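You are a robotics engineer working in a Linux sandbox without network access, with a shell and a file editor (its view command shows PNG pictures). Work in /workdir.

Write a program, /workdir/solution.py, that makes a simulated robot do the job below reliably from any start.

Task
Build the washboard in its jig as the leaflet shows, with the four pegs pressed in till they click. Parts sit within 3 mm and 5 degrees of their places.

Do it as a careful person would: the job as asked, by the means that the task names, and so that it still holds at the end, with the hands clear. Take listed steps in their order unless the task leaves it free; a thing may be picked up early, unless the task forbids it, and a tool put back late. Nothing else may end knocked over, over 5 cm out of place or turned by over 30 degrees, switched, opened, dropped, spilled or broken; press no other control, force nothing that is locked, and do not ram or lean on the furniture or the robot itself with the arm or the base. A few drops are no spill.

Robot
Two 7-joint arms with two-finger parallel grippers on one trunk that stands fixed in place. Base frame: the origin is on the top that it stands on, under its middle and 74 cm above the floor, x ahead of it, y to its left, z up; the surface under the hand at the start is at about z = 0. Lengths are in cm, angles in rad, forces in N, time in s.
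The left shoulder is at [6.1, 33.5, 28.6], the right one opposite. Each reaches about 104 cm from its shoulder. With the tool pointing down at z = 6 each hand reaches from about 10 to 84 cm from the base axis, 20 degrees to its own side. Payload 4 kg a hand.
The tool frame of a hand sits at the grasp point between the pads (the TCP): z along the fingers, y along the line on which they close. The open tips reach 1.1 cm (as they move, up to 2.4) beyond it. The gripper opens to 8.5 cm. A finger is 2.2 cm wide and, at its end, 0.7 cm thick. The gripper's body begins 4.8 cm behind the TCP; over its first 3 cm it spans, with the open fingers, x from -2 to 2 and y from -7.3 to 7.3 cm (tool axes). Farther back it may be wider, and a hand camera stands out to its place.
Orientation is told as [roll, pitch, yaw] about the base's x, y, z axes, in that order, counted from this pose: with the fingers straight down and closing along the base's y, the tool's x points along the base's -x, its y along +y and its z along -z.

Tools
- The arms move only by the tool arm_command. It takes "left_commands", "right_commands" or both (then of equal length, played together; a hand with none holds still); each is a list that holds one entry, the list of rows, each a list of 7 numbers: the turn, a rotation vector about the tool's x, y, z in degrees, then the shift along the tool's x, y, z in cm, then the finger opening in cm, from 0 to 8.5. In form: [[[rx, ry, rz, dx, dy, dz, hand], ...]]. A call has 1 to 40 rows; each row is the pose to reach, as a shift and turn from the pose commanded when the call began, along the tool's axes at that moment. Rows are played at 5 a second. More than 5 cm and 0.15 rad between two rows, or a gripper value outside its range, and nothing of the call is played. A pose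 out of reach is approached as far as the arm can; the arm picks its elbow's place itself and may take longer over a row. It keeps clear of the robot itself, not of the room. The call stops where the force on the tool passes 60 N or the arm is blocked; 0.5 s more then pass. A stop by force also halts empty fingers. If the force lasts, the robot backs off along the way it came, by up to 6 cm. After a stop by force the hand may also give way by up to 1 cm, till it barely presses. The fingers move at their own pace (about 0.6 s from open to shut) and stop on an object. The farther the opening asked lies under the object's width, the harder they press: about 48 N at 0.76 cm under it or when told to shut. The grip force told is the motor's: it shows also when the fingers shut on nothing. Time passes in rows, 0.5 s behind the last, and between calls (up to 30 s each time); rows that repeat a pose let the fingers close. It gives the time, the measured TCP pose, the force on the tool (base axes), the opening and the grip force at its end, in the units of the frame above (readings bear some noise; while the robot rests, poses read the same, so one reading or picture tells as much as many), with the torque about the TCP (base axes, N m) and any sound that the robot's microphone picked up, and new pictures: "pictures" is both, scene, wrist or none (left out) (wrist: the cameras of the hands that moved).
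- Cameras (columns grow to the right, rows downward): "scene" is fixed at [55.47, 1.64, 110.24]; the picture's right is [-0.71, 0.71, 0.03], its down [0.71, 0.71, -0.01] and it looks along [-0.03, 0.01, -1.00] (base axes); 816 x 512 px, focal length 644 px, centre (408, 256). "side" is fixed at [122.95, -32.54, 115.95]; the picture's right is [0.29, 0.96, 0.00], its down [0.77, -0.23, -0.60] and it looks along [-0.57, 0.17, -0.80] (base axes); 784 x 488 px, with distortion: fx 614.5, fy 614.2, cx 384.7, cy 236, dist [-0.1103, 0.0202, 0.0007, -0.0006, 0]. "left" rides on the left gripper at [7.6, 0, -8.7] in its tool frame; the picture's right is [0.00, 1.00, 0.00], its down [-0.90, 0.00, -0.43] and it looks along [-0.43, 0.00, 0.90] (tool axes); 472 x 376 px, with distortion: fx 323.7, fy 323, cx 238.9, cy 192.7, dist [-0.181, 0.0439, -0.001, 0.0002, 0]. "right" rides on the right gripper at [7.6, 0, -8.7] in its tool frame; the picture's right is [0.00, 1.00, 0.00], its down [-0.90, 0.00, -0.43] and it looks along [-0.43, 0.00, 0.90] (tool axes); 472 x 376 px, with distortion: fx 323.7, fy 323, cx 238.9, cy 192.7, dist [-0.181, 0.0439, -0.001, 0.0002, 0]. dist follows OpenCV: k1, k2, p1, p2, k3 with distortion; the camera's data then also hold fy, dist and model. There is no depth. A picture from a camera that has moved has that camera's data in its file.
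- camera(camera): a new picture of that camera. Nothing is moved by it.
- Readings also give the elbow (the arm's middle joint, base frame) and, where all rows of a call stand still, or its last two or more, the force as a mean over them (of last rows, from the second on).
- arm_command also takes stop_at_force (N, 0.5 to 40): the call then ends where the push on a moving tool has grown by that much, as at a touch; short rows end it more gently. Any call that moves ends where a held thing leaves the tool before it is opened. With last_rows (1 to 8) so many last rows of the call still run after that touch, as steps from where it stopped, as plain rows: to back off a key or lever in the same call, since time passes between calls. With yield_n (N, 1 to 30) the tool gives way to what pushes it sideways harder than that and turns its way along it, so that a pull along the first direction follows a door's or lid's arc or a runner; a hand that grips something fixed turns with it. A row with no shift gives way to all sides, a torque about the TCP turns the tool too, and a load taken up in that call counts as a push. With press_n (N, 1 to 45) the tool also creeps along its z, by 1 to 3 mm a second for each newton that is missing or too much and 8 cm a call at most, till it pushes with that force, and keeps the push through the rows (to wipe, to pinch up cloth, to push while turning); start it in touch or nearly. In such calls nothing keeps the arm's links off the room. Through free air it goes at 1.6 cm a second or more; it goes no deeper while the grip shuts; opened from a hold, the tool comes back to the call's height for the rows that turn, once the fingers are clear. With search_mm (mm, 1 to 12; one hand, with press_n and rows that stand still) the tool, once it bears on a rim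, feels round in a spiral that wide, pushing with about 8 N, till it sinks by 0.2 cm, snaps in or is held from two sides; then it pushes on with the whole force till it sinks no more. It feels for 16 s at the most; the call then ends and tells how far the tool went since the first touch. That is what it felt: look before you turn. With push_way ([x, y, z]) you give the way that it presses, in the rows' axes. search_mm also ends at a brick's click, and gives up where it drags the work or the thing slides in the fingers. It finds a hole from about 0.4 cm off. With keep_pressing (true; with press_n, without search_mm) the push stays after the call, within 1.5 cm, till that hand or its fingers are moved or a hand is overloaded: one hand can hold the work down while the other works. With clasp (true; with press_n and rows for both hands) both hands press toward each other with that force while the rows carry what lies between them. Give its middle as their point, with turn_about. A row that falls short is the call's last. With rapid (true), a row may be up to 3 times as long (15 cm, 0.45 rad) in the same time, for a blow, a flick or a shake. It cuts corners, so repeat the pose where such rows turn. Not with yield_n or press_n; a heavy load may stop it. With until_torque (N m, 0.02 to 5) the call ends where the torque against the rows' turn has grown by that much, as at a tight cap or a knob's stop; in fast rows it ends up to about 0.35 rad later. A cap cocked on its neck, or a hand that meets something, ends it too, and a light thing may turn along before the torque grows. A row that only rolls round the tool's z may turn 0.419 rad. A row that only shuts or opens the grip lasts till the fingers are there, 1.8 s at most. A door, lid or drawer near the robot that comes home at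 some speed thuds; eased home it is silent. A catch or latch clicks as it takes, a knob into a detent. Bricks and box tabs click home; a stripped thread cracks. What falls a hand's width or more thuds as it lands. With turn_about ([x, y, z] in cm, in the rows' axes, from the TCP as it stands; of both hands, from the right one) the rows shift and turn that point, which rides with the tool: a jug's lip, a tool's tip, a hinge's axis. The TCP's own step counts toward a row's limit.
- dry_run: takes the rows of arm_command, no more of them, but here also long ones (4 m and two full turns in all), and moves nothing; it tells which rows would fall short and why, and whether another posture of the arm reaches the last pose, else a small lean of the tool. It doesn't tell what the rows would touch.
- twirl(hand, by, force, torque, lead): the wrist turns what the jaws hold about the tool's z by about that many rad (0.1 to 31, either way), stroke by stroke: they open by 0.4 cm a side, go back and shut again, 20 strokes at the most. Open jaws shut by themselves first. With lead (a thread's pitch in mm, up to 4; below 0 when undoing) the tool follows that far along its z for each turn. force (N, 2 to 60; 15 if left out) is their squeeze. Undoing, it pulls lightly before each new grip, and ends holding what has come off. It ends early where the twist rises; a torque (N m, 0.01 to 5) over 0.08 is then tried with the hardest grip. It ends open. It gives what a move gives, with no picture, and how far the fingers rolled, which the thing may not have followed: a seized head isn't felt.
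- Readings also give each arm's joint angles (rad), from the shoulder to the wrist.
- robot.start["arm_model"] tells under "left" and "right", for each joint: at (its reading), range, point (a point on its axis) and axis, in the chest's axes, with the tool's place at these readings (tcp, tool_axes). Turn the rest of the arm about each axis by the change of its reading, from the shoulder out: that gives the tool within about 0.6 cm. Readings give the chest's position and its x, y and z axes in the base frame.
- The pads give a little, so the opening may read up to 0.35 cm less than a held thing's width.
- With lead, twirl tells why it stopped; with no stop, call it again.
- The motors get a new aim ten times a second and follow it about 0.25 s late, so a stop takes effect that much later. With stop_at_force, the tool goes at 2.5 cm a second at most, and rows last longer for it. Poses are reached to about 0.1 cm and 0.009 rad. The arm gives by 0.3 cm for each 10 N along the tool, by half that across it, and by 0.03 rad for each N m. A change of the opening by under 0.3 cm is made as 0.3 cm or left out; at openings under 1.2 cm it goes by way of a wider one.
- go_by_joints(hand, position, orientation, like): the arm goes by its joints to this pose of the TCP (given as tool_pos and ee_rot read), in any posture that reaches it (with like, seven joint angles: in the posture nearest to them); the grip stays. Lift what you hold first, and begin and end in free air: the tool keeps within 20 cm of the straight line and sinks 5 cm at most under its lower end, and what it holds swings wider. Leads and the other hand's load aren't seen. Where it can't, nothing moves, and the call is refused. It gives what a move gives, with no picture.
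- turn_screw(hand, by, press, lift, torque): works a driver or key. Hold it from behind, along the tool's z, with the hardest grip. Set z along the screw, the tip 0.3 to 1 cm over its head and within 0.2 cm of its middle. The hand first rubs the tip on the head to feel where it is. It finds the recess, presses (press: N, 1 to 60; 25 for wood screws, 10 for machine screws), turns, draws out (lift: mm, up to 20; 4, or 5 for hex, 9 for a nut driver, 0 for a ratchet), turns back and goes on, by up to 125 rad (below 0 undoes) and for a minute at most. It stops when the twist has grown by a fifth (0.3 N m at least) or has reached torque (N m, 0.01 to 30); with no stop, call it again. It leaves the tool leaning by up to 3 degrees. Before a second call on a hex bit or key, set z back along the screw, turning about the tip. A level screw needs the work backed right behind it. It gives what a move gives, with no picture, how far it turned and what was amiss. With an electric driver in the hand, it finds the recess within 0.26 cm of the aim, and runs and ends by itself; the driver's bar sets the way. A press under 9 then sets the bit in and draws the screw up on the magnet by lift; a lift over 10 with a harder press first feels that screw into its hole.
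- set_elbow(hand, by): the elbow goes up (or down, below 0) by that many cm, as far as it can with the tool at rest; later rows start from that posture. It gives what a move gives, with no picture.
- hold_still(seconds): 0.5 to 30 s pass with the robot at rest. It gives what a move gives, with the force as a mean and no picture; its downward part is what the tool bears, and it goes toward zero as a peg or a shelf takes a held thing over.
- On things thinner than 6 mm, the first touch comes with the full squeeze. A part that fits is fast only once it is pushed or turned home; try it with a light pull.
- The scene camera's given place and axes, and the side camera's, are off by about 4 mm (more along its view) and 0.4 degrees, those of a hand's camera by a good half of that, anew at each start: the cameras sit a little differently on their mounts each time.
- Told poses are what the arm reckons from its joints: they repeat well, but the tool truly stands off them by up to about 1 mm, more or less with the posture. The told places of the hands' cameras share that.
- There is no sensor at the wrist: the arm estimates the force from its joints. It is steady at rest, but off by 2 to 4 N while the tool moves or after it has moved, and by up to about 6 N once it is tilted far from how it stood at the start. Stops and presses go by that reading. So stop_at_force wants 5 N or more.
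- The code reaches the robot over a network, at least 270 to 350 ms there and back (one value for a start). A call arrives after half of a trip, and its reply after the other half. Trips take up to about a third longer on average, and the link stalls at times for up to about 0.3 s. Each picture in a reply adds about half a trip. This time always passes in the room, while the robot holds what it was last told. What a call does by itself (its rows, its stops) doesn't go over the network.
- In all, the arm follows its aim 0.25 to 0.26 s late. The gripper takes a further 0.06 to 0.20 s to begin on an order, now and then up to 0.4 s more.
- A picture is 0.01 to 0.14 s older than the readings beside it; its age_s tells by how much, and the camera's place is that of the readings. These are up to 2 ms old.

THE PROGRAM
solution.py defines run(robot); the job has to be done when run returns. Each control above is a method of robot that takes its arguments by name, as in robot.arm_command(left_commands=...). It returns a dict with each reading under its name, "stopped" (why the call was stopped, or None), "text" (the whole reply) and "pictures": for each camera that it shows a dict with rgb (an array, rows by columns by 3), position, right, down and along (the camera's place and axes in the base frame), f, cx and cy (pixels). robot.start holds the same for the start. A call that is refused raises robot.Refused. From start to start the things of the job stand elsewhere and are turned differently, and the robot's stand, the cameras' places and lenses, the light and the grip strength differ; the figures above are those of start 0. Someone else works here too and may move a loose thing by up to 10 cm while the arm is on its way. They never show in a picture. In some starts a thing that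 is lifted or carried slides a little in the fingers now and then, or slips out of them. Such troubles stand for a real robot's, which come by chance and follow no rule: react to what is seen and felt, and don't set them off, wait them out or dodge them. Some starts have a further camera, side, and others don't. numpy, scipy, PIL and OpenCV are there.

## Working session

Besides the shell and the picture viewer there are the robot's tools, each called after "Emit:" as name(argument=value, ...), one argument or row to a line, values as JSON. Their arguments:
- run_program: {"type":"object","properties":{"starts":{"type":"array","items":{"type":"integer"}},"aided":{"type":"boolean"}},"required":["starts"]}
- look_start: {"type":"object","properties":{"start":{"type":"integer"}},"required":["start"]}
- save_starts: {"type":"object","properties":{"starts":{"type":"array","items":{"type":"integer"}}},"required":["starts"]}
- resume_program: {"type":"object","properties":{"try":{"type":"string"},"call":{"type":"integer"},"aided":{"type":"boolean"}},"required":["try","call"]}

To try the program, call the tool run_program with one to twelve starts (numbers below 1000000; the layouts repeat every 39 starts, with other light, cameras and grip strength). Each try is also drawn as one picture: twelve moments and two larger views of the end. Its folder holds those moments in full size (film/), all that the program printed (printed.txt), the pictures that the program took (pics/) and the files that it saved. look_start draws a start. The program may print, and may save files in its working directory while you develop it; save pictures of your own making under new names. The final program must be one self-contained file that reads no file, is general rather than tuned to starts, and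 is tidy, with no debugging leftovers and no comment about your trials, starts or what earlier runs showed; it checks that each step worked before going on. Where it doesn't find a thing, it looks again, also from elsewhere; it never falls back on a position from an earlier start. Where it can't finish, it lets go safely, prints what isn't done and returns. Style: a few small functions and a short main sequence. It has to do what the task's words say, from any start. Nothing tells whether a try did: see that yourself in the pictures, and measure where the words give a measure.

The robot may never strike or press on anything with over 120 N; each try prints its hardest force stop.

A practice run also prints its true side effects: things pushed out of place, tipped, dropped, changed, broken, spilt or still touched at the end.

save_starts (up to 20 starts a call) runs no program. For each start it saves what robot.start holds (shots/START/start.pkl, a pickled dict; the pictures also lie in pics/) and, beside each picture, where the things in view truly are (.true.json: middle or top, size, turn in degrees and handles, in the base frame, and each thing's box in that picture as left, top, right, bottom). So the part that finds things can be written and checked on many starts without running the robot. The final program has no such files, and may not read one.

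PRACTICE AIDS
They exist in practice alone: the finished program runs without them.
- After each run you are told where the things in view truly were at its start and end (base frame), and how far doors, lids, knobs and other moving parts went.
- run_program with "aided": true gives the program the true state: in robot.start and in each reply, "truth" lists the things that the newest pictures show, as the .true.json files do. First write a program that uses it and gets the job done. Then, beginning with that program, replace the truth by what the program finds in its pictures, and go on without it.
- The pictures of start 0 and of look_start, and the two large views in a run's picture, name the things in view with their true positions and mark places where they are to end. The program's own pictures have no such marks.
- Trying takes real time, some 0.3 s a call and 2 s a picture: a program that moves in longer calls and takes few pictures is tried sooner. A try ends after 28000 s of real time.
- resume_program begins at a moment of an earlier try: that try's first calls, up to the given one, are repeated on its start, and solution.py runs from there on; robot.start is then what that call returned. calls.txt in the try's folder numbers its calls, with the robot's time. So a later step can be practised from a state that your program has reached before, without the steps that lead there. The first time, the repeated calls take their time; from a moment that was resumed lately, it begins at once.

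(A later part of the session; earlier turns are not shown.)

```bash
cd /workdir && ls -la . src dev runs && cat build.sh && cat src/10_geometry.py src/20_shapes.py
```

```text
.:
total 116
drwxr-xr-x 10 agent agent  4096 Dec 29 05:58 .
drwxr-xr-x 22 root  root   4096 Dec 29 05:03 ..
drwxr-xr-x  2 agent agent  4096 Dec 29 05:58 __pycache__
-rw-r--r--  1 agent agent  1396 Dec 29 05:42 ba1.py
-rwxr-xr-x  1 agent agent   118 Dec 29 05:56 build.sh
drwxr-xr-x  2 agent agent  4096 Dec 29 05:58 dev
-rw-r--r--  1 agent agent  1294 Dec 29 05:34 kin.py
-rw-r--r--  1 agent agent  2079 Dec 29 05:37 lib0.py
-rw-r--r--  1 agent agent   836 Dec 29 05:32 mont.py
drwxr-xr-x  2 agent agent  4096 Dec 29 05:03 pics
drwxr-xr-x 10 agent agent  4096 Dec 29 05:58 runs
drwxr-xr-x 41 agent agent  4096 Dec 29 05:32 shots
-rw-r--r--  1 agent agent 36993 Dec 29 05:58 solution.py
drwxr-xr-x  2 agent agent  4096 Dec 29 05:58 src
drwxr-xr-x  3 agent agent  4096 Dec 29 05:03 start0
-rw-r--r--  1 agent agent   252 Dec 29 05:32 tr.py
drwxr-xr-x  2 agent agent  4096 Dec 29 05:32 v
-rw-r--r--  1 agent agent  7305 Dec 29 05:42 vis0.py

dev:
total 16
drwxr-xr-x  2 agent agent 4096 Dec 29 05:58 .
drwxr-xr-x 10 agent agent 4096 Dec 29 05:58 ..
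-rw-r--r--  1 agent agent 1851 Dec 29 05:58 aided.py
-rw-r--r--  1 agent agent 2079 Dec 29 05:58 log.py

runs:
total 40
drwxr-xr-x 10 agent agent 4096 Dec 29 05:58 .
drwxr-xr-x 10 agent agent 4096 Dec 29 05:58 ..
drwxr-xr-x  3 agent agent 4096 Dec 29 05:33 003_start6
drwxr-xr-x  4 agent agent 4096 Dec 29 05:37 004_start6
drwxr-xr-x  4 agent agent 4096 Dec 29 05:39 005_start13
drwxr-xr-x  4 agent agent 4096 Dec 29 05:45 006_start12
drwxr-xr-x  4 agent agent 4096 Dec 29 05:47 007_start12
drwxr-xr-x  4 agent agent 4096 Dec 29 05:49 008_start12
drwxr-xr-x  4 agent agent 4096 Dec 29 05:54 009_start12
drwxr-xr-x  4 agent agent 4096 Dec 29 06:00 010_start12

src:
total 48
drwxr-xr-x  2 agent agent 4096 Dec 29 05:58 .
drwxr-xr-x 10 agent agent 4096 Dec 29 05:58 ..
-rw-r--r--  1 agent agent 3625 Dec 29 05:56 10_geometry.py
-rw-r--r--  1 agent agent 5199 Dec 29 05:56 20_shapes.py
-rw-r--r--  1 agent agent 6920 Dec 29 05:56 30_camera.py
-rw-r--r--  1 agent agent 9896 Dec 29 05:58 40_arm.py
-rw-r--r--  1 agent agent 7423 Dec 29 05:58 60_work.py
#!/bin/bash
cd /workdir; cat src/[0-9]*.py "$@" > solution.py; python3 -m py_compile solution.py && wc -l solution.py
"""Builds the washboard in its jig: leg, four rails, two boards, second leg, four pegs.

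Lengths are in cm and angles in rad. A pose is a 4 x 4 matrix in the base frame, unless it is
said to be in another. Parts are found in the pictures of the hand cameras, and measured by laying
the edges of their known shapes on those in the picture: before the grasp, in the hand, and in place.
"""
from itertools import product

import cv2
import numpy as np
from numpy.linalg import inv, norm
from scipy.spatial.transform import Rotation

# ---------------------------------------------------------------- sizes of the kit

JIG_TOP = 0.8                        # the floor of the jig; its x runs from HEAD to FEET
MORTISES = (-15.2, -8.0, -3.0, 10.5)  # along a leg, from its middle
RAIL_BODY, RAIL_END = 6.5, 8.4       # from a rail's middle to its shoulders and to its ends
BOARD_HALF_HEIGHT = 6.45
PEG_HEAD, PEG_SHANK, PEG_HALF = 0.95, 0.28, 1.2   # two radii, and the length of head and of shank
UP = np.array([0.0, 0.0, 1.0])


class Stuck(Exception):
    """A step did not work out."""


# ---------------------------------------------------------------- poses


def frame(position=(0, 0, 0), axes=np.eye(3)):
    pose = np.eye(4)
    pose[:3, :3], pose[:3, 3] = axes, position
    return pose


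def shift(x=0.0, y=0.0, z=0.0):
    return frame((x, y, z))


def turn(x=0.0, y=0.0, z=0.0):
    return frame(axes=Rotation.from_rotvec([x, y, z]).as_matrix())


def twist(six):
    return shift(*six[:3]) @ turn(*six[3:])


def untwist(pose):
    return np.r_[pose[:3, 3], Rotation.from_matrix(pose[:3, :3]).as_rotvec()]


def level(x, y, z, yaw):
    return shift(x, y, z) @ turn(z=yaw)


def heading(pose):
    return np.arctan2(pose[1, 0], pose[0, 0])


def apply(pose, points):
    return np.asarray(points) @ pose[:3, :3].T + pose[:3, 3]


def distance(a, b):
    return norm(a[:3, 3] - b[:3, 3])


def wrap(angle):
    return (angle + np.pi) % (2 * np.pi) - np.pi


def swing(start, end):
    """The rotation vector of the least turn that takes one direction to another."""
    axis = np.cross(start, end)
    if norm(axis) < 1e-9:
        return np.array([np.pi * (start @ end < 0), 0, 0])
    return axis / norm(axis) * np.arctan2(norm(axis), start @ end)


def line(start, end, step, turn_step=0.12):
    """Evenly spaced poses after start, up to end."""
    change = untwist(inv(start) @ end)
    count = int(max(1, np.ceil(norm(change[:3]) / step), np.ceil(norm(change[3:]) / turn_step)))
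    return [start @ twist(change * k / count) for k in range(1, count + 1)]


def box(middle, half):
    return frame(middle), np.array(half, float)


def placed(pose, boxes):
    return [(pose @ place, half) for place, half in boxes]


def gaps(points, boxes):
    """How far each point is from the nearest box; below 0 inside one."""
    nearest = np.full(points.shape[:-1], np.inf)
    for place, half in boxes:
        beyond = np.abs((points - place[:3, 3]) @ place[:3, :3]) - half
        nearest = np.minimum(nearest, norm(np.maximum(beyond, 0), axis=-1) + np.minimum(beyond.max(-1), 0))
    return nearest


def hidden(eye, points, boxes):
    """Which points have a box between them and the eye."""
    blocked = np.zeros(len(points), bool)
    for place, half in boxes:
        start = (eye - place[:3, 3]) @ place[:3, :3]
        rays = (points - eye) @ place[:3, :3] + 1e-12
        near, far = (0.01 - half - start) / rays, (half - 0.01 - start) / rays
        enter, leave = np.minimum(near, far).max(1), np.maximum(near, far).min(1)
        blocked |= (enter < leave) & (enter < 1) & (leave > 0)
    return blocked


# ---------------------------------------------------------------- shapes


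class Shape:
    """Points on a thing's edges, each with the edge's direction and, if known, its darker side."""

    def __init__(self, *boxes):
        self.boxes = list(boxes)
        self.edges = np.zeros((0, 3, 3))

    def add(self, points, along, darker=(0, 0, 0)):
        self.edges = np.r_[self.edges, np.stack(np.broadcast_arrays(points, along, darker), axis=1)]

    def line(self, start, end, count, darker=(0, 0, 0)):
        along = np.subtract(end, start)
        self.add(np.linspace(start, end, count + 2)[1:-1], along / norm(along), darker)

    def rectangle(self, middle, half_x, half_y, counts, dark_inside=0):
        x, y, z = middle
        for side in (-1, 1):
            dark = -side * dark_inside
            self.line((x - half_x, y + side * half_y, z), (x + half_x, y + side * half_y, z), counts[0], (0, dark, 0))
            self.line((x + side * half_x, y - half_y, z), (x + side * half_x, y + half_y, z), counts[1], (dark, 0, 0))

    def circle(self, z, radius, count, dark_inside=0):
        angles = np.linspace(0, 2 * np.pi, count, endpoint=False)
        outward = np.c_[np.cos(angles), np.sin(angles), np.zeros(count)]
        self.add(radius * outward + z * UP, np.cross(UP, outward), -dark_inside * outward)


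def jig_shape():
    stops = [box((x, y, 1.4), (1.5, 0.4, 0.6)) for x in (-11.6, 13.5) for y in (-2.15, 2.15)]
    ends = [box((x, 0, 1.4), (0.4, 1.5, 0.6)) for x in (-17.55, 17.55)]
    shape = Shape(box((0, 0, JIG_TOP / 2), (19, 4, JIG_TOP / 2)), *stops, *ends)
    for z in (0, JIG_TOP):
        shape.rectangle((0, 0, z), 19, 4, (50, 14), dark_inside=1)
    return shape


def leg_shape():
    shape = Shape(box((0, 0, 0), (17, 1.6, 1)))
    shape.rectangle((0, 0, 1), 17, 1.6, (44, 5))
    for x in MORTISES:
        shape.rectangle((x, 0, 1), 0.675, 0.775, (5, 5), dark_inside=1)
    return shape


def rail_shape():
    """Upright, with its grooves facing along x."""
    side, lip, tenon_x, tenon_y = 1.185, 0.38, 0.6, 0.7
    cheeks = [box((0, k * (side + lip) / 2, 0), (side, (side - lip) / 2, RAIL_BODY)) for k in (-1, 1)]
    shape = Shape(box((0, 0, 0), (tenon_x, tenon_y, RAIL_END)), *cheeks)
    for i, j in product((-1, 1), repeat=2):
        shape.line((i * side, j * side, -RAIL_BODY), (i * side, j * side, RAIL_BODY), 14)
        shape.line((i * side, j * lip, -RAIL_BODY), (i * side, j * lip, RAIL_BODY), 14, darker=(0, -j, 0))
        shape.line((-side, i * side, j * RAIL_BODY), (side, i * side, j * RAIL_BODY), 6)
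        for k in (-1, 1):
            shape.line((i * side, j * lip, k * RAIL_BODY), (i * side, j * side, k * RAIL_BODY), 3)
            shape.line((i * tenon_x, j * tenon_y, k * RAIL_BODY), (i * tenon_x, j * tenon_y, k * RAIL_END), 3)
    for k in (-1, 1):
        shape.circle(k * RAIL_END, 0.295, 16, dark_inside=1)
    return shape


def board_shape(half_width, half_thickness):
    shape = Shape(box((0, 0, 0), (half_width, half_thickness, BOARD_HALF_HEIGHT)))
    for k in (-1, 1):
        shape.rectangle((0, 0, k * BOARD_HALF_HEIGHT), half_width, half_thickness, (16, 3))
        for j in (-1, 1):
            corner = np.array([k * half_width, j * half_thickness, 0])
            shape.line(corner - BOARD_HALF_HEIGHT * UP, corner + BOARD_HALF_HEIGHT * UP, 16)
    return shape


def in_peg(points, spare=0.0):
    """Which points lie in a peg that stands head up, with its neck at the origin."""
    radius = np.where(points[..., 2] > -spare, PEG_HEAD, PEG_SHANK)
    return (np.abs(points[..., 2]) < PEG_HALF + spare) & (norm(points[..., :2], axis=-1) < radius + spare)


def peg_outline(eye):
    """The outline that a peg shows to an eye, which is given in the peg's frame."""
    shape = Shape()
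    for radius, end, count in ((PEG_HEAD, PEG_HALF, 32), (PEG_SHANK, -PEG_HALF, 12)):
        shape.circle(end, radius - 0.02, count)
        for side in (-1, 1):
            angle = np.arctan2(eye[1], eye[0]) + side * np.arccos(min(1, radius / norm(eye[:2])))
            edge = radius * np.array([np.cos(angle), np.sin(angle), 0])
            shape.line(edge, edge + end * UP, 6)
    shape.circle(0, PEG_HEAD - 0.02, 32)
    points = shape.edges[:, 0]
    rays = (eye - points) / norm(eye - points, axis=1, keepdims=True)
    depths = np.linspace(-2.5, 2.5, 51)[:, None, None]
    shape.edges = shape.edges[~in_peg(points + depths * rays, -0.04).any(0)]
    return shape


def peg_shape():
    return Shape(box((0, 0, PEG_HALF / 2), (PEG_HEAD, PEG_HEAD, PEG_HALF / 2)),
                 box((0, 0, -PEG_HALF / 2), (PEG_SHANK, PEG_SHANK, PEG_HALF / 2)))


SHAPES = {"jig": jig_shape(), "leg": leg_shape(), "rail": rail_shape(), "peg": peg_shape(),
          "head board": board_shape(2.95, 0.3), "ribbed panel": board_shape(6.1, 0.25)}


class Thing:
    """Something on the table, where it was last seen."""

    def __init__(self, kind, pose):
        self.kind, self.pose = kind, pose
        self.shape = SHAPES[kind]
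        self.built = False

    def boxes(self):
        return placed(self.pose, self.shape.boxes)

    def outline(self, eye):
        return peg_outline(eye) if self.kind == "peg" else self.shape
```

```bash
cd /workdir && cat src/30_camera.py src/40_arm.py
```

```text
# ---------------------------------------------------------------- pictures


class View:
    """A picture, the camera that took it, and the boxes of the fingers in it."""

    def __init__(self, picture, mount=np.eye(4), tool=None, fingers=()):
        self.rgb = cv2.GaussianBlur(picture["rgb"].astype(np.float32), (0, 0), 0.6)
        axes = np.array([picture["right"], picture["down"], picture["along"]]).T
        self.told = frame(picture["position"], Rotation.from_matrix(axes).as_matrix())
        self.pose = self.told @ mount
        self.focal = np.array([picture["f"], picture.get("fy", picture["f"])])
        self.centre = np.array([picture["cx"], picture["cy"]])
        self.distortion = np.array(picture.get("dist", np.zeros(5)), float)
        self.tool, self.fingers = tool, list(fingers)

    @property
    def eye(self):
        return self.pose[:3, 3]

    def lens(self, points):
        """The pixels of points that are given in the camera's frame."""
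        x, y = (points[..., k] / np.maximum(points[..., 2], 0.1) for k in (0, 1))
        k1, k2, p1, p2, k3 = self.distortion
        r = np.minimum(x * x + y * y, 2)
        gain = 1 + r * (k1 + r * (k2 + r * k3))
        bent = [x * gain + 2 * p1 * x * y + p2 * (r + 2 * x * x), y * gain + p1 * (r + 2 * y * y) + 2 * p2 * x * y]
        return np.stack(bent, axis=-1) * self.focal + self.centre

    def pixels(self, points):
        return self.lens(apply(inv(self.pose), points))

    def rays(self, pixels):
        lens = np.array([[self.focal[0], 0, self.centre[0]], [0, self.focal[1], self.centre[1]], [0, 0, 1]])
        flat = cv2.undistortPoints(np.reshape(pixels, (-1, 1, 2)).astype(float), lens, self.distortion)[:, 0]
        return np.c_[flat, np.ones(len(flat))] @ self.pose[:3, :3].T

    def on_plane(self, pixels, z):
        rays = self.rays(pixels)
        return self.eye + rays * (z - self.eye[2]) / rays[:, 2:]

    def shows(self, points, boxes=()):
        """Which points lie in the picture and behind neither a finger nor one of the boxes."""
        pixels = self.pixels(points)
        inside = ((pixels > 3) & (pixels < np.array(self.rgb.shape[1::-1]) - 4)).all(1)
        inside[inside] = ~hidden(self.eye, points[inside], [*self.fingers, *boxes])
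        return inside


def sample(image, pixels):
    """The image at pixels, which come as an array of rows by columns by 2."""
    pixels = pixels.astype(np.float32)
    return cv2.remap(image, pixels[..., 0], pixels[..., 1], cv2.INTER_CUBIC, borderMode=cv2.BORDER_REPLICATE)


def nearest_edges(view, edges, pose, reach):
    """For edges at a pose in the camera's frame: the nearby edges of the picture, their normals and weights."""
    pixels = view.lens(apply(pose, edges[:, 0]))
    along, darker = (view.lens(apply(pose, edges[:, 0] + 0.01 * edges[:, k])) - pixels for k in (1, 2))
    along /= norm(along, axis=1, keepdims=True) + 1e-12
    normals = along[:, ::-1] * [1, -1]
    offsets = np.arange(-reach - 1.5, reach + 1.6, 0.5)
    across = pixels[:, None] + offsets[:, None] * normals[:, None]
    colours = np.mean([sample(view.rgb, across + k * along[:, None]) for k in (-1.5, 0, 1.5)], axis=0)
    change = colours[:, 2:] - colours[:, :-2]
    grey = change.mean(2)
    strength = np.sqrt(grey ** 2 + 3 * change.var(2))
    strength[np.sum(darker * normals, axis=1)[:, None] * grey > 0] = 0
    before, here, after, offsets = strength[:, :-2], strength[:, 1:-1], strength[:, 2:], offsets[2:-2]
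    score = np.sqrt(here) * ((here > before) & (here >= after)) * np.exp(-0.5 * (offsets / reach) ** 2)
    best = np.arange(len(edges)), score.argmax(1)
    found = score[best] > 0
    bend = np.minimum(before[best] - 2 * here[best] + after[best], -1e-6)
    offset = offsets[best[1]] + found * 0.25 * (before[best] - after[best]) / bend
    return pixels + offset[:, None] * normals, normals, found * np.clip((here[best] - 1.5) / 8, 0, 1)


def align(sightings, poses_for, spread, start=None, reaches=(8, 4, 2, 2)):
    """Find the numbers that lay edges on those of the pictures.

    sightings are pairs of a view and edges; poses_for(numbers) gives the pose of each in its
    camera's frame; spread is how far from 0 each number is likely to be. Returns the numbers and,
    for each, the share of the edge points that tell of it and lie on an edge of the picture.
    """
    spread = np.array(spread, float)
    numbers = np.zeros(len(spread)) if start is None else np.array(start, float)
    for reach in reaches:
        found = [nearest_edges(view, edges, pose, reach) for (view, edges), pose in zip(sightings, poses_for(numbers))]
        pixels, normals, weights = (np.concatenate(part) for part in zip(*found))

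        def misses(guess):
            drawn = [view.lens(apply(pose, edges[:, 0])) for (view, edges), pose in zip(sightings, poses_for(guess))]
            return np.sum((np.concatenate(drawn) - pixels) * normals, axis=1)

        miss = misses(numbers)
        slopes = np.array([misses(numbers + 1e-3 * nudge) - miss for nudge in np.diag(spread)]).T / 1e-3
        step = np.zeros(len(spread))
        for scale in np.geomspace(reach / 2, max(0.35, reach / 8), 8):
            weighted = slopes.T * 4 * weights / (1 + ((miss + slopes @ step) / scale) ** 2) ** 2
            step = -np.linalg.solve(weighted @ slopes + np.eye(len(step)), weighted @ miss + numbers / spread)
        numbers = numbers + step * spread
    agrees = (np.abs(miss + slopes @ step) < 0.8) * np.minimum(1, 3 * weights)
    return numbers, agrees @ slopes ** 2 / (np.sum(slopes ** 2, axis=0) + 1e-9)


def sighting(view, thing, pose, boxes):
    """The view and those edges of the thing that it shows, if the thing is at this pose."""
    shape = thing.outline(apply(inv(pose), view.eye))
    return view, shape.edges[view.shows(apply(pose, shape.edges[:, 0]), [*boxes, *placed(pose, shape.boxes)])]


def fit(views, thing, spread, boxes=(), pivot=None, start=np.zeros(6), reaches=(8, 4, 2, 2)):
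    """The thing's pose near its last one, and how well the pictures bear it out, from 0 to 1.

    spread is how far it may have shifted along and turned about the axes of pivot, or its own.
    """
    pivot = thing.pose if pivot is None else pivot
    rest = inv(pivot) @ thing.pose
    for stage in (reaches[:1], reaches[1:]):
        sightings = [sighting(view, thing, pivot @ twist(start) @ rest, boxes) for view in views]
        sightings = [(view, edges) for view, edges in sightings if len(edges) >= 12]
        if not sightings:
            return thing.pose, 0.0
        cameras = [inv(view.pose) @ pivot for view, _ in sightings]

        def poses_for(six):
            moved = twist(six) @ rest
            return [camera @ moved for camera in cameras]

        start, support = align(sightings, poses_for, spread, start, stage)
    return pivot @ twist(start) @ rest, support[:3][np.array(spread[:3]) >= 0.5 * max(spread[:3])].min()


# ---------------------------------------------------------------- arms

DOWN = frame(axes=np.diag([-1.0, 1.0, -1.0]))   # the tool at roll, pitch and yaw 0
OPEN = 8.5


def tip_reach(opening):
    """How far the finger tips reach beyond the TCP."""
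    return np.interp(opening, [0, 2.5, 4.5, 6.5, 8.5], [2.4, 2.33, 2.12, 1.72, 1.1])


def finger_boxes(opening):
    """What the fingers hide from the hand's camera, in the tool's frame."""
    tip, half = tip_reach(opening), opening / 2
    return [box((0, side * y, z), size) for side in (-1, 1) for y, z, size in (
        (half + 0.35, tip - 1.9, (1.15, 0.45, 2.0)), (half + 1.0, tip - 2.3, (0.95, 0.45, 1.8)),
        (half + 1.9, tip - 5.6, (1.9, 1.9, 2.1)))]


def hand_balls(opening):
    """Balls (x, y, z, radius) that stand for the hand, in the tool's frame."""
    tip, half = tip_reach(opening), opening / 2
    finger = [(x, half + y, tip - z, 0.04) for x in np.linspace(-1.1, 1.1, 5)
              for y, z in ((0, 0), (0.7, 0), (0, 0.7), (1.3, 0.7), (0, 1.5), (1.3, 1.5))]
    finger += [(x, half + 0.65, tip - z, 0.7) for x in (-0.5, 0.5) for z in (2.2, 3.2)]
    finger += [(x, y, z, 1.0) for x in (-0.8, 0.8) for y, z in (
        (half + 1.0, tip - 4.5), (half + 2.2, tip - 4.8), (3.2 + 0.7 * half, tip - 6.5), (5.4 + 0.25 * half, -6.8))]
    body = [(0, 0, -6.9, 2.1), (-4.2, 0, -10, 2.6), (8, 0, -10, 2.5), (6, -2.5, -15, 3), (6, 2.5, -15, 3)]
    body += [(0, 0, -z, 4.3 if z < 20 else 5.5) for z in (11, 15, 19, 23, 27, 31)]
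    return np.array([*finger, *np.multiply(finger, [1, -1, 1, 1]), *body])


class Arm:
    """One arm: its readings, its reach and its plain moves."""

    def __init__(self, robot, hand):
        self.robot, self.hand, self.reply = robot, hand, robot.start
        self.aim, self.opening = self.pose, OPEN
        self.camera = inv(self.pose) @ View(robot.start["pictures"][hand]).told
        self.mount = np.eye(4)               # the camera's true pose in its told one
        self.load, self.hold = None, None    # what is in the hand, and its pose in the tool's frame
        model = robot.start["arm_model"][hand]
        shoulder, elbow, wrist = np.array(model["point"])[[1, 3, 5]]
        self.shoulder = shoulder + robot.start["chest position"]
        self.lengths = norm(elbow - shoulder), norm(wrist - elbow), norm(model["tcp"] - wrist)
        self.signs, turned = [], np.eye(3)
        for axis, angle in zip(model["axis"], model["at"]):
            straight = turned.T @ axis
            self.signs.append(np.sign(straight.sum()))
            turned = turned @ turn(*straight * angle)[:3, :3]

    def reading(self, name):
        return self.reply[f"{self.hand}_{name}"]

    @property
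    def pose(self):
        return frame(self.reading("tool_pos"), Rotation.from_euler("xyz", self.reading("ee_rot")).as_matrix()) @ DOWN

    @property
    def gap(self):
        return self.reading("finger_gap")

    def posture(self, poses):
        """For an array of tool poses, with the elbow up: joint angles, elbow, wrist, and room left in the joints."""
        upper, fore, hand = self.lengths
        wrist = poses[:, :3, 3] - hand * poses[:, :3, 2]
        out = wrist - self.shoulder
        span, bearing = norm(out, axis=1), np.arctan2(out[:, 1], out[:, 0])
        bend = np.arccos(np.clip((span ** 2 - upper ** 2 - fore ** 2) / (2 * upper * fore), -1, 1))
        lean = np.arccos(out[:, 2] / span) - np.arctan2(fore * np.sin(bend), upper + fore * np.cos(bend))
        elbow = self.shoulder + Rotation.from_euler("ZY", np.c_[bearing, lean]).apply(upper * UP)
        rest = Rotation.from_euler("ZY", np.c_[bearing, lean + bend]).inv().as_matrix() @ poses[:, :3, :3]
        roll, flex = np.arctan2(rest[:, 1, 2], rest[:, 0, 2]), np.arccos(np.clip(rest[:, 2, 2], -1, 1))
        spin = np.arctan2(-rest[:, 2, 1], rest[:, 2, 0])
        room = np.min([(upper + fore - 0.9 - span) / 10, (span - 30) / 10, 1.9 - np.abs(roll),
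                       flex - 0.35, 1.97 - flex, 2.8 - np.abs(spin)], axis=0)
        return np.c_[bearing, lean, 0 * lean, bend, roll, flex, spin] * self.signs, elbow, wrist, room

    def drawn_in(self, poses):
        """The poses, with those beyond the arm's reach moved level toward the shoulder."""
        upper, fore, hand = self.lengths
        out = poses[:, :3, 3] - hand * poses[:, :3, 2] - self.shoulder
        radius = norm(out[:, :2], axis=1)
        limit = np.sqrt(np.maximum((upper + fore - 1.0) ** 2 - out[:, 2] ** 2, 1)) - 0.6 * np.maximum(out[:, 2] - 27, 0)
        poses = poses.copy()
        poses[:, :2, 3] -= out[:, :2] * np.maximum(0, 1 - limit / radius)[:, None]
        return poses

    def clearance(self, poses, opening, boxes, carried=np.zeros((0, 4))):
        """For an array of tool poses: how near hand, arm and carried balls come to the boxes."""
        _, elbow, wrist, _ = self.posture(poses)
        balls = np.r_[hand_balls(opening), carried]
        centres = balls[:, :3] @ poses[:, :3, :3].transpose(0, 2, 1) + poses[:, None, :3, 3]
        links = np.stack([elbow + (end - elbow) * k for end in (wrist, self.shoulder) for k in (0.2, 0.4, 0.6, 0.8)], 1)
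        return np.minimum((gaps(centres, boxes) - balls[:, 3]).min(1), gaps(links, boxes).min(1) - 5)

    def play(self, poses, **options):
        """Run through the poses; True if nothing stopped the arm."""
        for first in range(0, len(poses), 24):
            changes = [untwist(inv(self.aim) @ pose) for pose in poses[first:first + 24]]
            rows = [[*np.degrees(six[3:]).tolist(), *six[:3].tolist(), float(self.opening)] for six in changes]
            self.reply = self.robot.arm_command(**{f"{self.hand}_commands": [rows]}, **options)
            done = not self.reply["stopped"] and "out of reach" not in self.reply["text"]
            self.aim = poses[first:first + 24][-1] if done and "press_n" not in options else self.pose
            if self.load:
                self.load.pose = self.pose @ self.hold
            if not done:
                return False
        return True

    def arrive(self, poses):
        """Run through poses in free air, and learn from where the arm ends how its aim lies."""
        if not self.play([*poses, poses[-1]]):
            raise Stuck(f"the {self.hand} arm was stopped on its way: {self.reply['stopped'] or 'out of reach'}")
        error = untwist(inv(self.aim) @ self.pose)
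        self.aim = self.aim @ twist(error * (1 if norm(error[:3]) > 0.2 else 0.4))

    def go(self, pose, step=2.5):
        self.arrive(line(self.aim, pose, step))

    def feel(self, pose, force, step=0.12):
        """Move gently to the pose; True if it met no such force."""
        return self.play(line(self.aim, pose, step), stop_at_force=force)

    def set_opening(self, opening):
        self.opening = opening
        self.play([self.aim] * 3)

    def go_by_joints(self, pose):
        angles = Rotation.from_matrix((pose @ DOWN)[:3, :3]).as_euler("xyz")
        self.reply = self.robot.go_by_joints(hand=self.hand, position=pose[:3, 3].tolist(), orientation=angles.tolist(),
                                             like=self.posture(pose[None])[0][0].tolist())
        self.aim = self.pose

    def look(self):
        picture = self.robot.camera(camera=self.hand)["pictures"][self.hand]
        tool = View(picture).told @ inv(self.camera)
        return View(picture, self.mount, tool, placed(tool, finger_boxes(self.gap)))

    def looking_at(self, point, axes, away):
        """The tool pose with these axes that has the point in the middle of the picture, so far away."""
        camera = frame(axes=axes[:3, :3]) @ self.camera
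        return frame(point - away * camera[:3, 2] - camera[:3, 3], axes[:3, :3])


def box_points(boxes, spacing=1.5):
    """Balls of no size that cover the boxes."""
    balls = [np.zeros((0, 4))]
    for place, half in boxes:
        grid = list(product(*(np.linspace(-size, size, int(2 * size / spacing) + 2) for size in half)))
        balls.append(np.c_[apply(place, grid), np.zeros(len(grid))])
    return np.concatenate(balls)


def lean_and_yaw(pose):
    lean = swing(-UP, pose[:3, 2])
    return lean, heading(turn(*-lean) @ pose @ DOWN)


def arch(start, end, height, winding):
    """Poses that rise to a height, cross over while they turn the given way round, and come down."""
    (lean, yaw), (end_lean, end_yaw) = lean_and_yaw(start), lean_and_yaw(end)
    spin = wrap(end_yaw - yaw) + 2 * np.pi * winding
    top, end_top = shift(z=height - start[2, 3]) @ start, shift(z=height - end[2, 3]) @ end
    count = int(max(distance(top, end_top) / 2.5, (abs(spin) + norm(end_lean - lean)) / 0.13)) + 1
    across = [frame(top[:3, 3] + k * (end_top - top)[:3, 3]) @ turn(*lean + k * (end_lean - lean))
              @ turn(z=yaw + k * spin) @ DOWN for k in np.linspace(0, 1, count + 1)[1:]]
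    return np.array([*line(start, top, 2.5), *across, *line(end_top, end, 2.5)])


def route(arm, start, end, boxes):
    """A free way from one tool pose to another, as low as may be; None if there is none."""
    carried = box_points(placed(arm.hold, arm.load.shape.boxes) if arm.load else [])
    lowest = max(start[2, 3], end[2, 3])
    spin = wrap(lean_and_yaw(end)[1] - lean_and_yaw(start)[1])
    for margin, height, winding in product((1.5, 0.5), np.arange(lowest, max(lowest, 42) + 1, 3), (0, -np.sign(spin))):
        poses = arm.drawn_in(arch(start, end, height, winding))
        poses[-1] = end
        if arm.posture(poses)[3].min() < min(0, arm.posture(start[None])[3][0]) - 0.1:
            continue
        from_ends = np.minimum(*(norm(poses[:, :3, 3] - pose[:3, 3], axis=1) for pose in (start, end)))
        if np.all(arm.clearance(poses, arm.opening, boxes, carried) > np.minimum(margin, 0.25 * from_ends - 0.3)):
            return [pose for a, b in zip([start, *poses], poses) for pose in line(a, b, 4.5, 0.14)]
    return None
```

```bash
cd /workdir && cat src/60_work.py dev/log.py dev/aided.py tr.py mont.py
```

```text
# ---------------------------------------------------------------- the bench

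TABLE = box((50, 0, -10), (200, 200, 10))
RESTING = (0.4, 0.4, 0.1, 0.004, 0.004, 0.04)   # how far a thing that stands may be from where it was seen
IN_HAND = (0.4, 0.06, 0.4, 0.01, 0.06, 0.01)    # the same in the fingers, along and about the tool's axes
HOVER = 7.0


class Bench:
    """The arms and all that is known of the things on the table."""

    def __init__(self, robot):
        self.robot = robot
        self.arms = [Arm(robot, "left"), Arm(robot, "right")]
        self.things = []

    def all(self, kind, built=None):
        return [thing for thing in self.things if thing.kind == kind and built in (None, thing.built)]

    def boxes(self, *but):
        return [one for thing in self.things if thing not in but for one in thing.boxes()]

    def solids(self, *but):
        return [TABLE, *self.boxes(*but)]

    def rest_pose(self, arm):
        side = np.sign(arm.shoulder[1])
        return level(*(arm.shoulder[:2] + [34, 8 * side]), 40, side * np.pi / 2) @ DOWN

    def travel(self, arm, pose):
        """Take the arm to the pose clear of everything, with the other arm out of the way."""
        for other in self.arms:
            if other is not arm and distance(other.aim, self.rest_pose(other)) > 1:
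                self.travel_alone(other, self.rest_pose(other))
        self.travel_alone(arm, pose)

    def travel_alone(self, arm, pose):
        poses = route(arm, arm.aim, pose, self.solids(arm.load))
        if poses is None:
            raise Stuck(f"the {arm.hand} arm has no free way")
        arm.arrive(poses)

    def measure(self, views, thing, spread=RESTING):
        """Correct the pose of a thing; True if the pictures bear it out."""
        pose, support = fit(views, thing, spread, self.boxes(thing))
        if support > 0.4:
            thing.pose = pose
        return support > 0.4

    def measure_load(self, arm, view):
        """Correct how the load sits in the hand; True if the picture bears it out."""
        arm.load.pose = view.tool @ arm.hold
        pose, support = fit([view], arm.load, IN_HAND, pivot=view.tool)
        if support > 0.4:
            arm.load.pose, arm.hold = pose, inv(view.tool) @ pose
        return support > 0.4


# ---------------------------------------------------------------- grasps

WIDTHS = {"leg": 3.2, "rail": 2.4, "head board": 0.6, "ribbed panel": 0.6, "peg": 2 * PEG_HEAD}


def grasps(thing):
    """Ways to take the thing: tool poses in its frame, each with what speaks against it."""
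    tips = shift(z=-tip_reach(WIDTHS[thing.kind]))
    ways = (np.eye(4), turn(z=np.pi))
    if thing.kind == "leg":
        return [(shift(x, z=-0.6) @ way @ DOWN @ tips, 0.1 * abs(x)) for x in (0, -1.5, 1.5, -3, 3) for way in ways]
    if thing.kind == "peg":
        return [(shift(z=0.15) @ turn(z=yaw) @ DOWN @ tips, 0) for yaw in np.arange(0, 2 * np.pi, np.pi / 12)]
    top = RAIL_END - 3.3 if thing.kind == "rail" else BOARD_HALF_HEIGHT - 1.0
    return [(shift(z=top) @ way @ DOWN @ turn(y=tilt), abs(tilt)) for way in ways for tilt in (0, -0.25, 0.25)]


def plan(bench, thing, goals, lift, depth):
    """The best arm, grasp and goal for moving the thing."""
    opening = WIDTHS[thing.kind] + 1.2
    solids, options = bench.solids(thing), []
    for arm, (grasp, cost), goal in product(bench.arms, grasps(thing), range(len(goals))):
        take, put = thing.pose @ grasp, goals[goal] @ grasp
        room = arm.posture(np.array([take, shift(z=lift) @ take, put, shift(z=depth + 1) @ put]))[3].min()
        if room > 0:
            options.append((cost - min(room, 0.6), arm, grasp, goal, take, put))
    for _, arm, grasp, goal, take, put in sorted(options, key=lambda option: option[0]):
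        if arm.clearance(np.array([take, shift(z=2) @ take, put]), opening, solids).min() > 0.05:
            return arm, grasp, goal
    raise Stuck(f"no way to grasp the {thing.kind}")


def raised(arm, pose, by):
    return arm.drawn_in((shift(z=by) @ pose)[None])[0]


def pick(bench, thing, arm, grasp, lift):
    arm.opening = WIDTHS[thing.kind] + 2.5
    bench.travel(arm, raised(arm, thing.pose @ grasp, HOVER + (2 if thing.kind == "rail" else 0)))
    if not bench.measure([arm.look()], thing):
        raise Stuck(f"the {thing.kind} is not where it was")
    arm.opening = WIDTHS[thing.kind] + 1.2
    take = thing.pose @ grasp
    arm.go(raised(arm, take, 6 if thing.kind == "rail" else 3.5))
    if not arm.feel(take, 10, step=0.4):
        raise Stuck(f"the fingers met something beside the {thing.kind}")
    arm.set_opening(0)
    if abs(arm.gap - WIDTHS[thing.kind] + 0.15) > 0.3:
        raise Stuck(f"the fingers missed the {thing.kind}")
    arm.load, arm.hold = thing, inv(arm.pose) @ thing.pose
    arm.hold[1, 3] = 0
    arm.go(shift(z=lift) @ arm.aim, step=1)


def release(arm):
    arm.set_opening(WIDTHS[arm.load.kind] + 1.2)
    arm.load = None


def put(bench, arm, where, supports, depth, hover):
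    thing = arm.load
    bench.travel(arm, raised(arm, where() @ inv(arm.hold), depth + hover))
    for height in (depth + 1.0, depth + 0.3):
        view = arm.look()
        if not bench.measure_load(arm, view):
            raise Stuck(f"the {thing.kind} has moved in the hand")
        for support in supports:
            bench.measure([view], support)
        arm.go(shift(z=height) @ where() @ inv(arm.hold))
    arm.feel(shift(z=-0.25) @ where() @ inv(arm.hold), 8)
    left = thing.pose[2, 3] - where()[2, 3]
    if left > 0.15:
        raise Stuck(f"the {thing.kind} stopped {left:.2f} cm short")
    release(arm)
    arm.go(shift(z=4) @ arm.aim)
    arm.opening = 5
    arm.go(raised(arm, arm.aim, 4))
    thing.built = bench.measure([arm.look()], thing)


def move(bench, thing, where, variants, supports, lift, depth, hover=4):
    arm, grasp, k = plan(bench, thing, [where() @ variant for variant in variants], lift, depth)
    pick(bench, thing, arm, grasp, lift)
    put(bench, arm, lambda: where() @ variants[k], supports, depth, hover)


EITHER_WAY = [np.eye(4), turn(z=np.pi)]


def between(a, b, z):
    along = b[:3, 3] - a[:3, 3]
    return level(*(a[:2, 3] + b[:2, 3]) / 2, z, np.arctan2(along[1], along[0]))


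def build(bench):
    jig, = bench.all("jig")
    lower, upper = sorted(bench.all("leg"), key=lambda leg: distance(leg.pose, jig.pose))
    move(bench, lower, lambda: jig.pose @ shift(z=JIG_TOP + 1), [np.eye(4)], [jig], 2, 1.2)
    rails = bench.all("rail")
    for rail, x in zip(rails, MORTISES):
        move(bench, rail, lambda: lower.pose @ shift(x, z=1 + RAIL_BODY), EITHER_WAY, [lower], 2.5, 1.9, 5)
    for kind, pair in (("head board", rails[:2]), ("ribbed panel", rails[2:])):
        move(bench, bench.all(kind)[0], lambda: between(pair[0].pose, pair[1].pose, lower.pose[2, 3] + 1 + BOARD_HALF_HEIGHT), EITHER_WAY, pair, 3, 15, 2)
    def top():
        tops = np.array([apply(rail.pose, RAIL_END * UP) for rail in rails])
        xs = np.array(MORTISES) - np.mean(MORTISES)
        along = xs @ tops
        return level(*tops.mean(0)[:2], tops[:, 2].mean() - 0.9, np.arctan2(along[1], along[0])) @ shift(-np.mean(MORTISES))
    move(bench, upper, top, [np.eye(4)], rails, 2, 1.9)
    for rail, peg in zip(rails, bench.all("peg")):
        move(bench, peg, lambda: rail.pose @ shift(z=RAIL_END + 0.1), [turn(z=yaw) for yaw in np.arange(0, 6.2, np.pi / 2)], [rail], 2, 1.3, 3)



# ======== DEV HOOKS
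import pickle as _pk, os as _os
np.set_printoptions(precision=2,suppress=True,linewidth=200)
_N=[0]; _B=[None]
def _s(T):
    u=untwist(T); return '[%.2f %.2f %.2f | %.1f %.1f %.1f]'%(*u[:3],*np.degrees(u[3:]))
def _t(T):
    l,y=lean_and_yaw(T); return '[%.2f %.2f %.2f | lean %.1f %.1f yaw %.1f]'%(*T[:3,3],*np.degrees(l[:2]),np.degrees(y))
_play=Arm.play
def _logplay(self,poses,**o):
    ok=_play(self,poses,**o);r=self.reply;h=self.hand
    ex=[l for l in r['text'].split('\n') if not l.startswith(('left_','right_','time','chest','left joints allow','right joints allow','stops so'))]
    e=untwist(inv(poses[-1])@self.pose)
    print('  t%.0f %s n%d %s err[%.2f %.2f %.2f|%.1f %.1f %.1f] F%s gap %.2f/%.0f q3=%.1f q7=%.1f'%(r['time'],h[0],len(poses),_t(self.pose),*e[:3],*np.degrees(e[3:]),r[h+'_contact_force'],self.gap,r[h+'_grasp_force'],r[h+'_joint angles'][2],r[h+'_joint angles'][6]),o or '',' | '.join(ex)[:400])
    return ok
Arm.play=_logplay
_look=Arm.look
def _loglook(self):
    v=_look(self);_N[0]+=1;v.n=_N[0]
    return v
Arm.look=_loglook
_vinit=View.__init__
def _loginit(self,picture,*a,**k):
    _vinit(self,picture,*a,**k);self.pic=picture
View.__init__=_loginit
_fit=fit;_F=[0]
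def fit(views,thing,spread,boxes=(),pivot=None,**k):
    pose,sup=_fit(views,thing,spread,boxes,pivot,**k)
    if _QUIET[0]: return pose,sup
    pv=thing.pose if pivot is None else pivot
    _F[0]+=1
    print('    fit#%d %s%s views %s sup %.2f -> %s delta %s'%(_F[0],thing.kind,'' if pivot is None else ' INHAND',[getattr(v,'n',0) for v in views],sup,_s(pose),_s(inv(pv)@pose@inv(thing.pose)@pv)))
    for v in views:
        if not hasattr(v,'saved') and hasattr(v,'n'):
            v.saved=1;_pk.dump(dict(pic=v.pic,mount=inv(v.told)@v.pose,tool=v.tool,fingers=v.fingers),open('view%03d.pkl'%v.n,'wb'))
    _FITS.append(dict(views=[getattr(v,'n',0) for v in views],kind=thing.kind,prior=thing.pose,pose=pose,sup=sup,spread=spread,boxes=list(boxes),pivot=pivot,k=k))
    _pk.dump(_FITS,open('fits.pkl','wb'))
    return pose,sup
_FITS=[];_QUIET=[0]
def run(robot):
    bench=Bench(robot)
    names={'washboard jig':'jig','washboard leg':'leg','washboard rail':'rail','peg':'peg','head board':'head board','ribbed panel':'ribbed panel'}
    tr=robot.start['truth']; tr=tr['things'] if isinstance(tr,dict) else tr
    for t in tr:
        if t['name'] in names:
            k=names[t['name']];c=list(t['centre'])
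            if k=='jig': c[2]=0
            bench.things.append(Thing(k,level(*c,np.radians(t['yaw']))))
    for arm in bench.arms:
        arm.go(shift(z=40-arm.pose[2,3])@arm.drawn_in(arm.pose[None])[0])
    for arm in bench.arms:
        arm.go_by_joints(bench.rest_pose(arm));print(arm.reading('joint angles'),arm.posture(arm.pose[None])[0],arm.reply['time'])
    # calibration
    jig,=bench.all('jig')
    for arm in bench.arms:
        views=[]
        b=np.arctan2(*(jig.pose[:3,3]-arm.shoulder)[1::-1])
        for yaw in (1.0,np.pi-.7,np.pi+.7,2*np.pi-1.0)[::int(np.sign(arm.shoulder[1]))]:
            bench.travel(arm,arm.drawn_in((level(*(jig.pose[:2,3]+[6,0]),22,b+yaw)@DOWN)[None])[0]);views.append(arm.look())
        things=[jig,*bench.all('leg')]
        x=np.zeros(6+4*len(things))
        for reaches in ((8,4),(2,2,2)):
            items=[(v,t,k) for v in views for k,t in enumerate(things)]
            S=[sighting(v,t,t.pose,bench.boxes(t)) for v,t,k in items]
            items=[i for i,s in zip(items,S) if len(s[1])>10];S=[s for s in S if len(s[1])>10]
            def pf(x):
                M=twist(x[:6]);P=[t.pose@level(*x[6+4*k:10+4*k]) for k,t in enumerate(things)]
                return [inv(v.told@M)@P[k] for v,t,k in items]
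            x,sup=align(S,pf,[.25]*3+[.005]*3+[.3,.3,.02,.03]*len(things),x,reaches)
        arm.mount=twist(x[:6]);print('mount',_s(arm.mount),x[3:6]*1000,x[6:],sup)
    try: build(bench)
    except Stuck as e: print('STUCK',e)
import json,pickle,glob,numpy as np
def truth(s):
    out={}
    for f in glob.glob(f'/workdir/shots/{s}/pics/*.true.json'):
        for t in json.load(open(f))['things']:
            out[(t['name'],tuple(t['centre']))]=t
    return list(out.values())
import sys,cv2,numpy as np
def mont(files,out,cols=3,scale=1.0,labels=None):
    ims=[]
    for i,f in enumerate(files):
        im=cv2.imread(f) if isinstance(f,str) else f.copy()
        if im is None: continue
        if scale!=1: im=cv2.resize(im,None,fx=scale,fy=scale,interpolation=cv2.INTER_AREA if scale<1 else cv2.INTER_CUBIC)
        cv2.putText(im,labels[i] if labels else (f[-30:] if isinstance(f,str) else str(i)),(3,14),0,0.45,(0,255,255),1)
        ims.append(im)
    h=max(i.shape[0] for i in ims);w=max(i.shape[1] for i in ims)
    rows=(len(ims)+cols-1)//cols
    M=np.zeros((rows*h,cols*w,3),np.uint8)
    for k,i in enumerate(ims): M[k//cols*h:k//cols*h+i.shape[0],k%cols*w:k%cols*w+i.shape[1]]=i
    cv2.imwrite(out,M)
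if __name__=='__main__':
    mont(sys.argv[4:],sys.argv[1],int(sys.argv[2]),float(sys.argv[3]))
```

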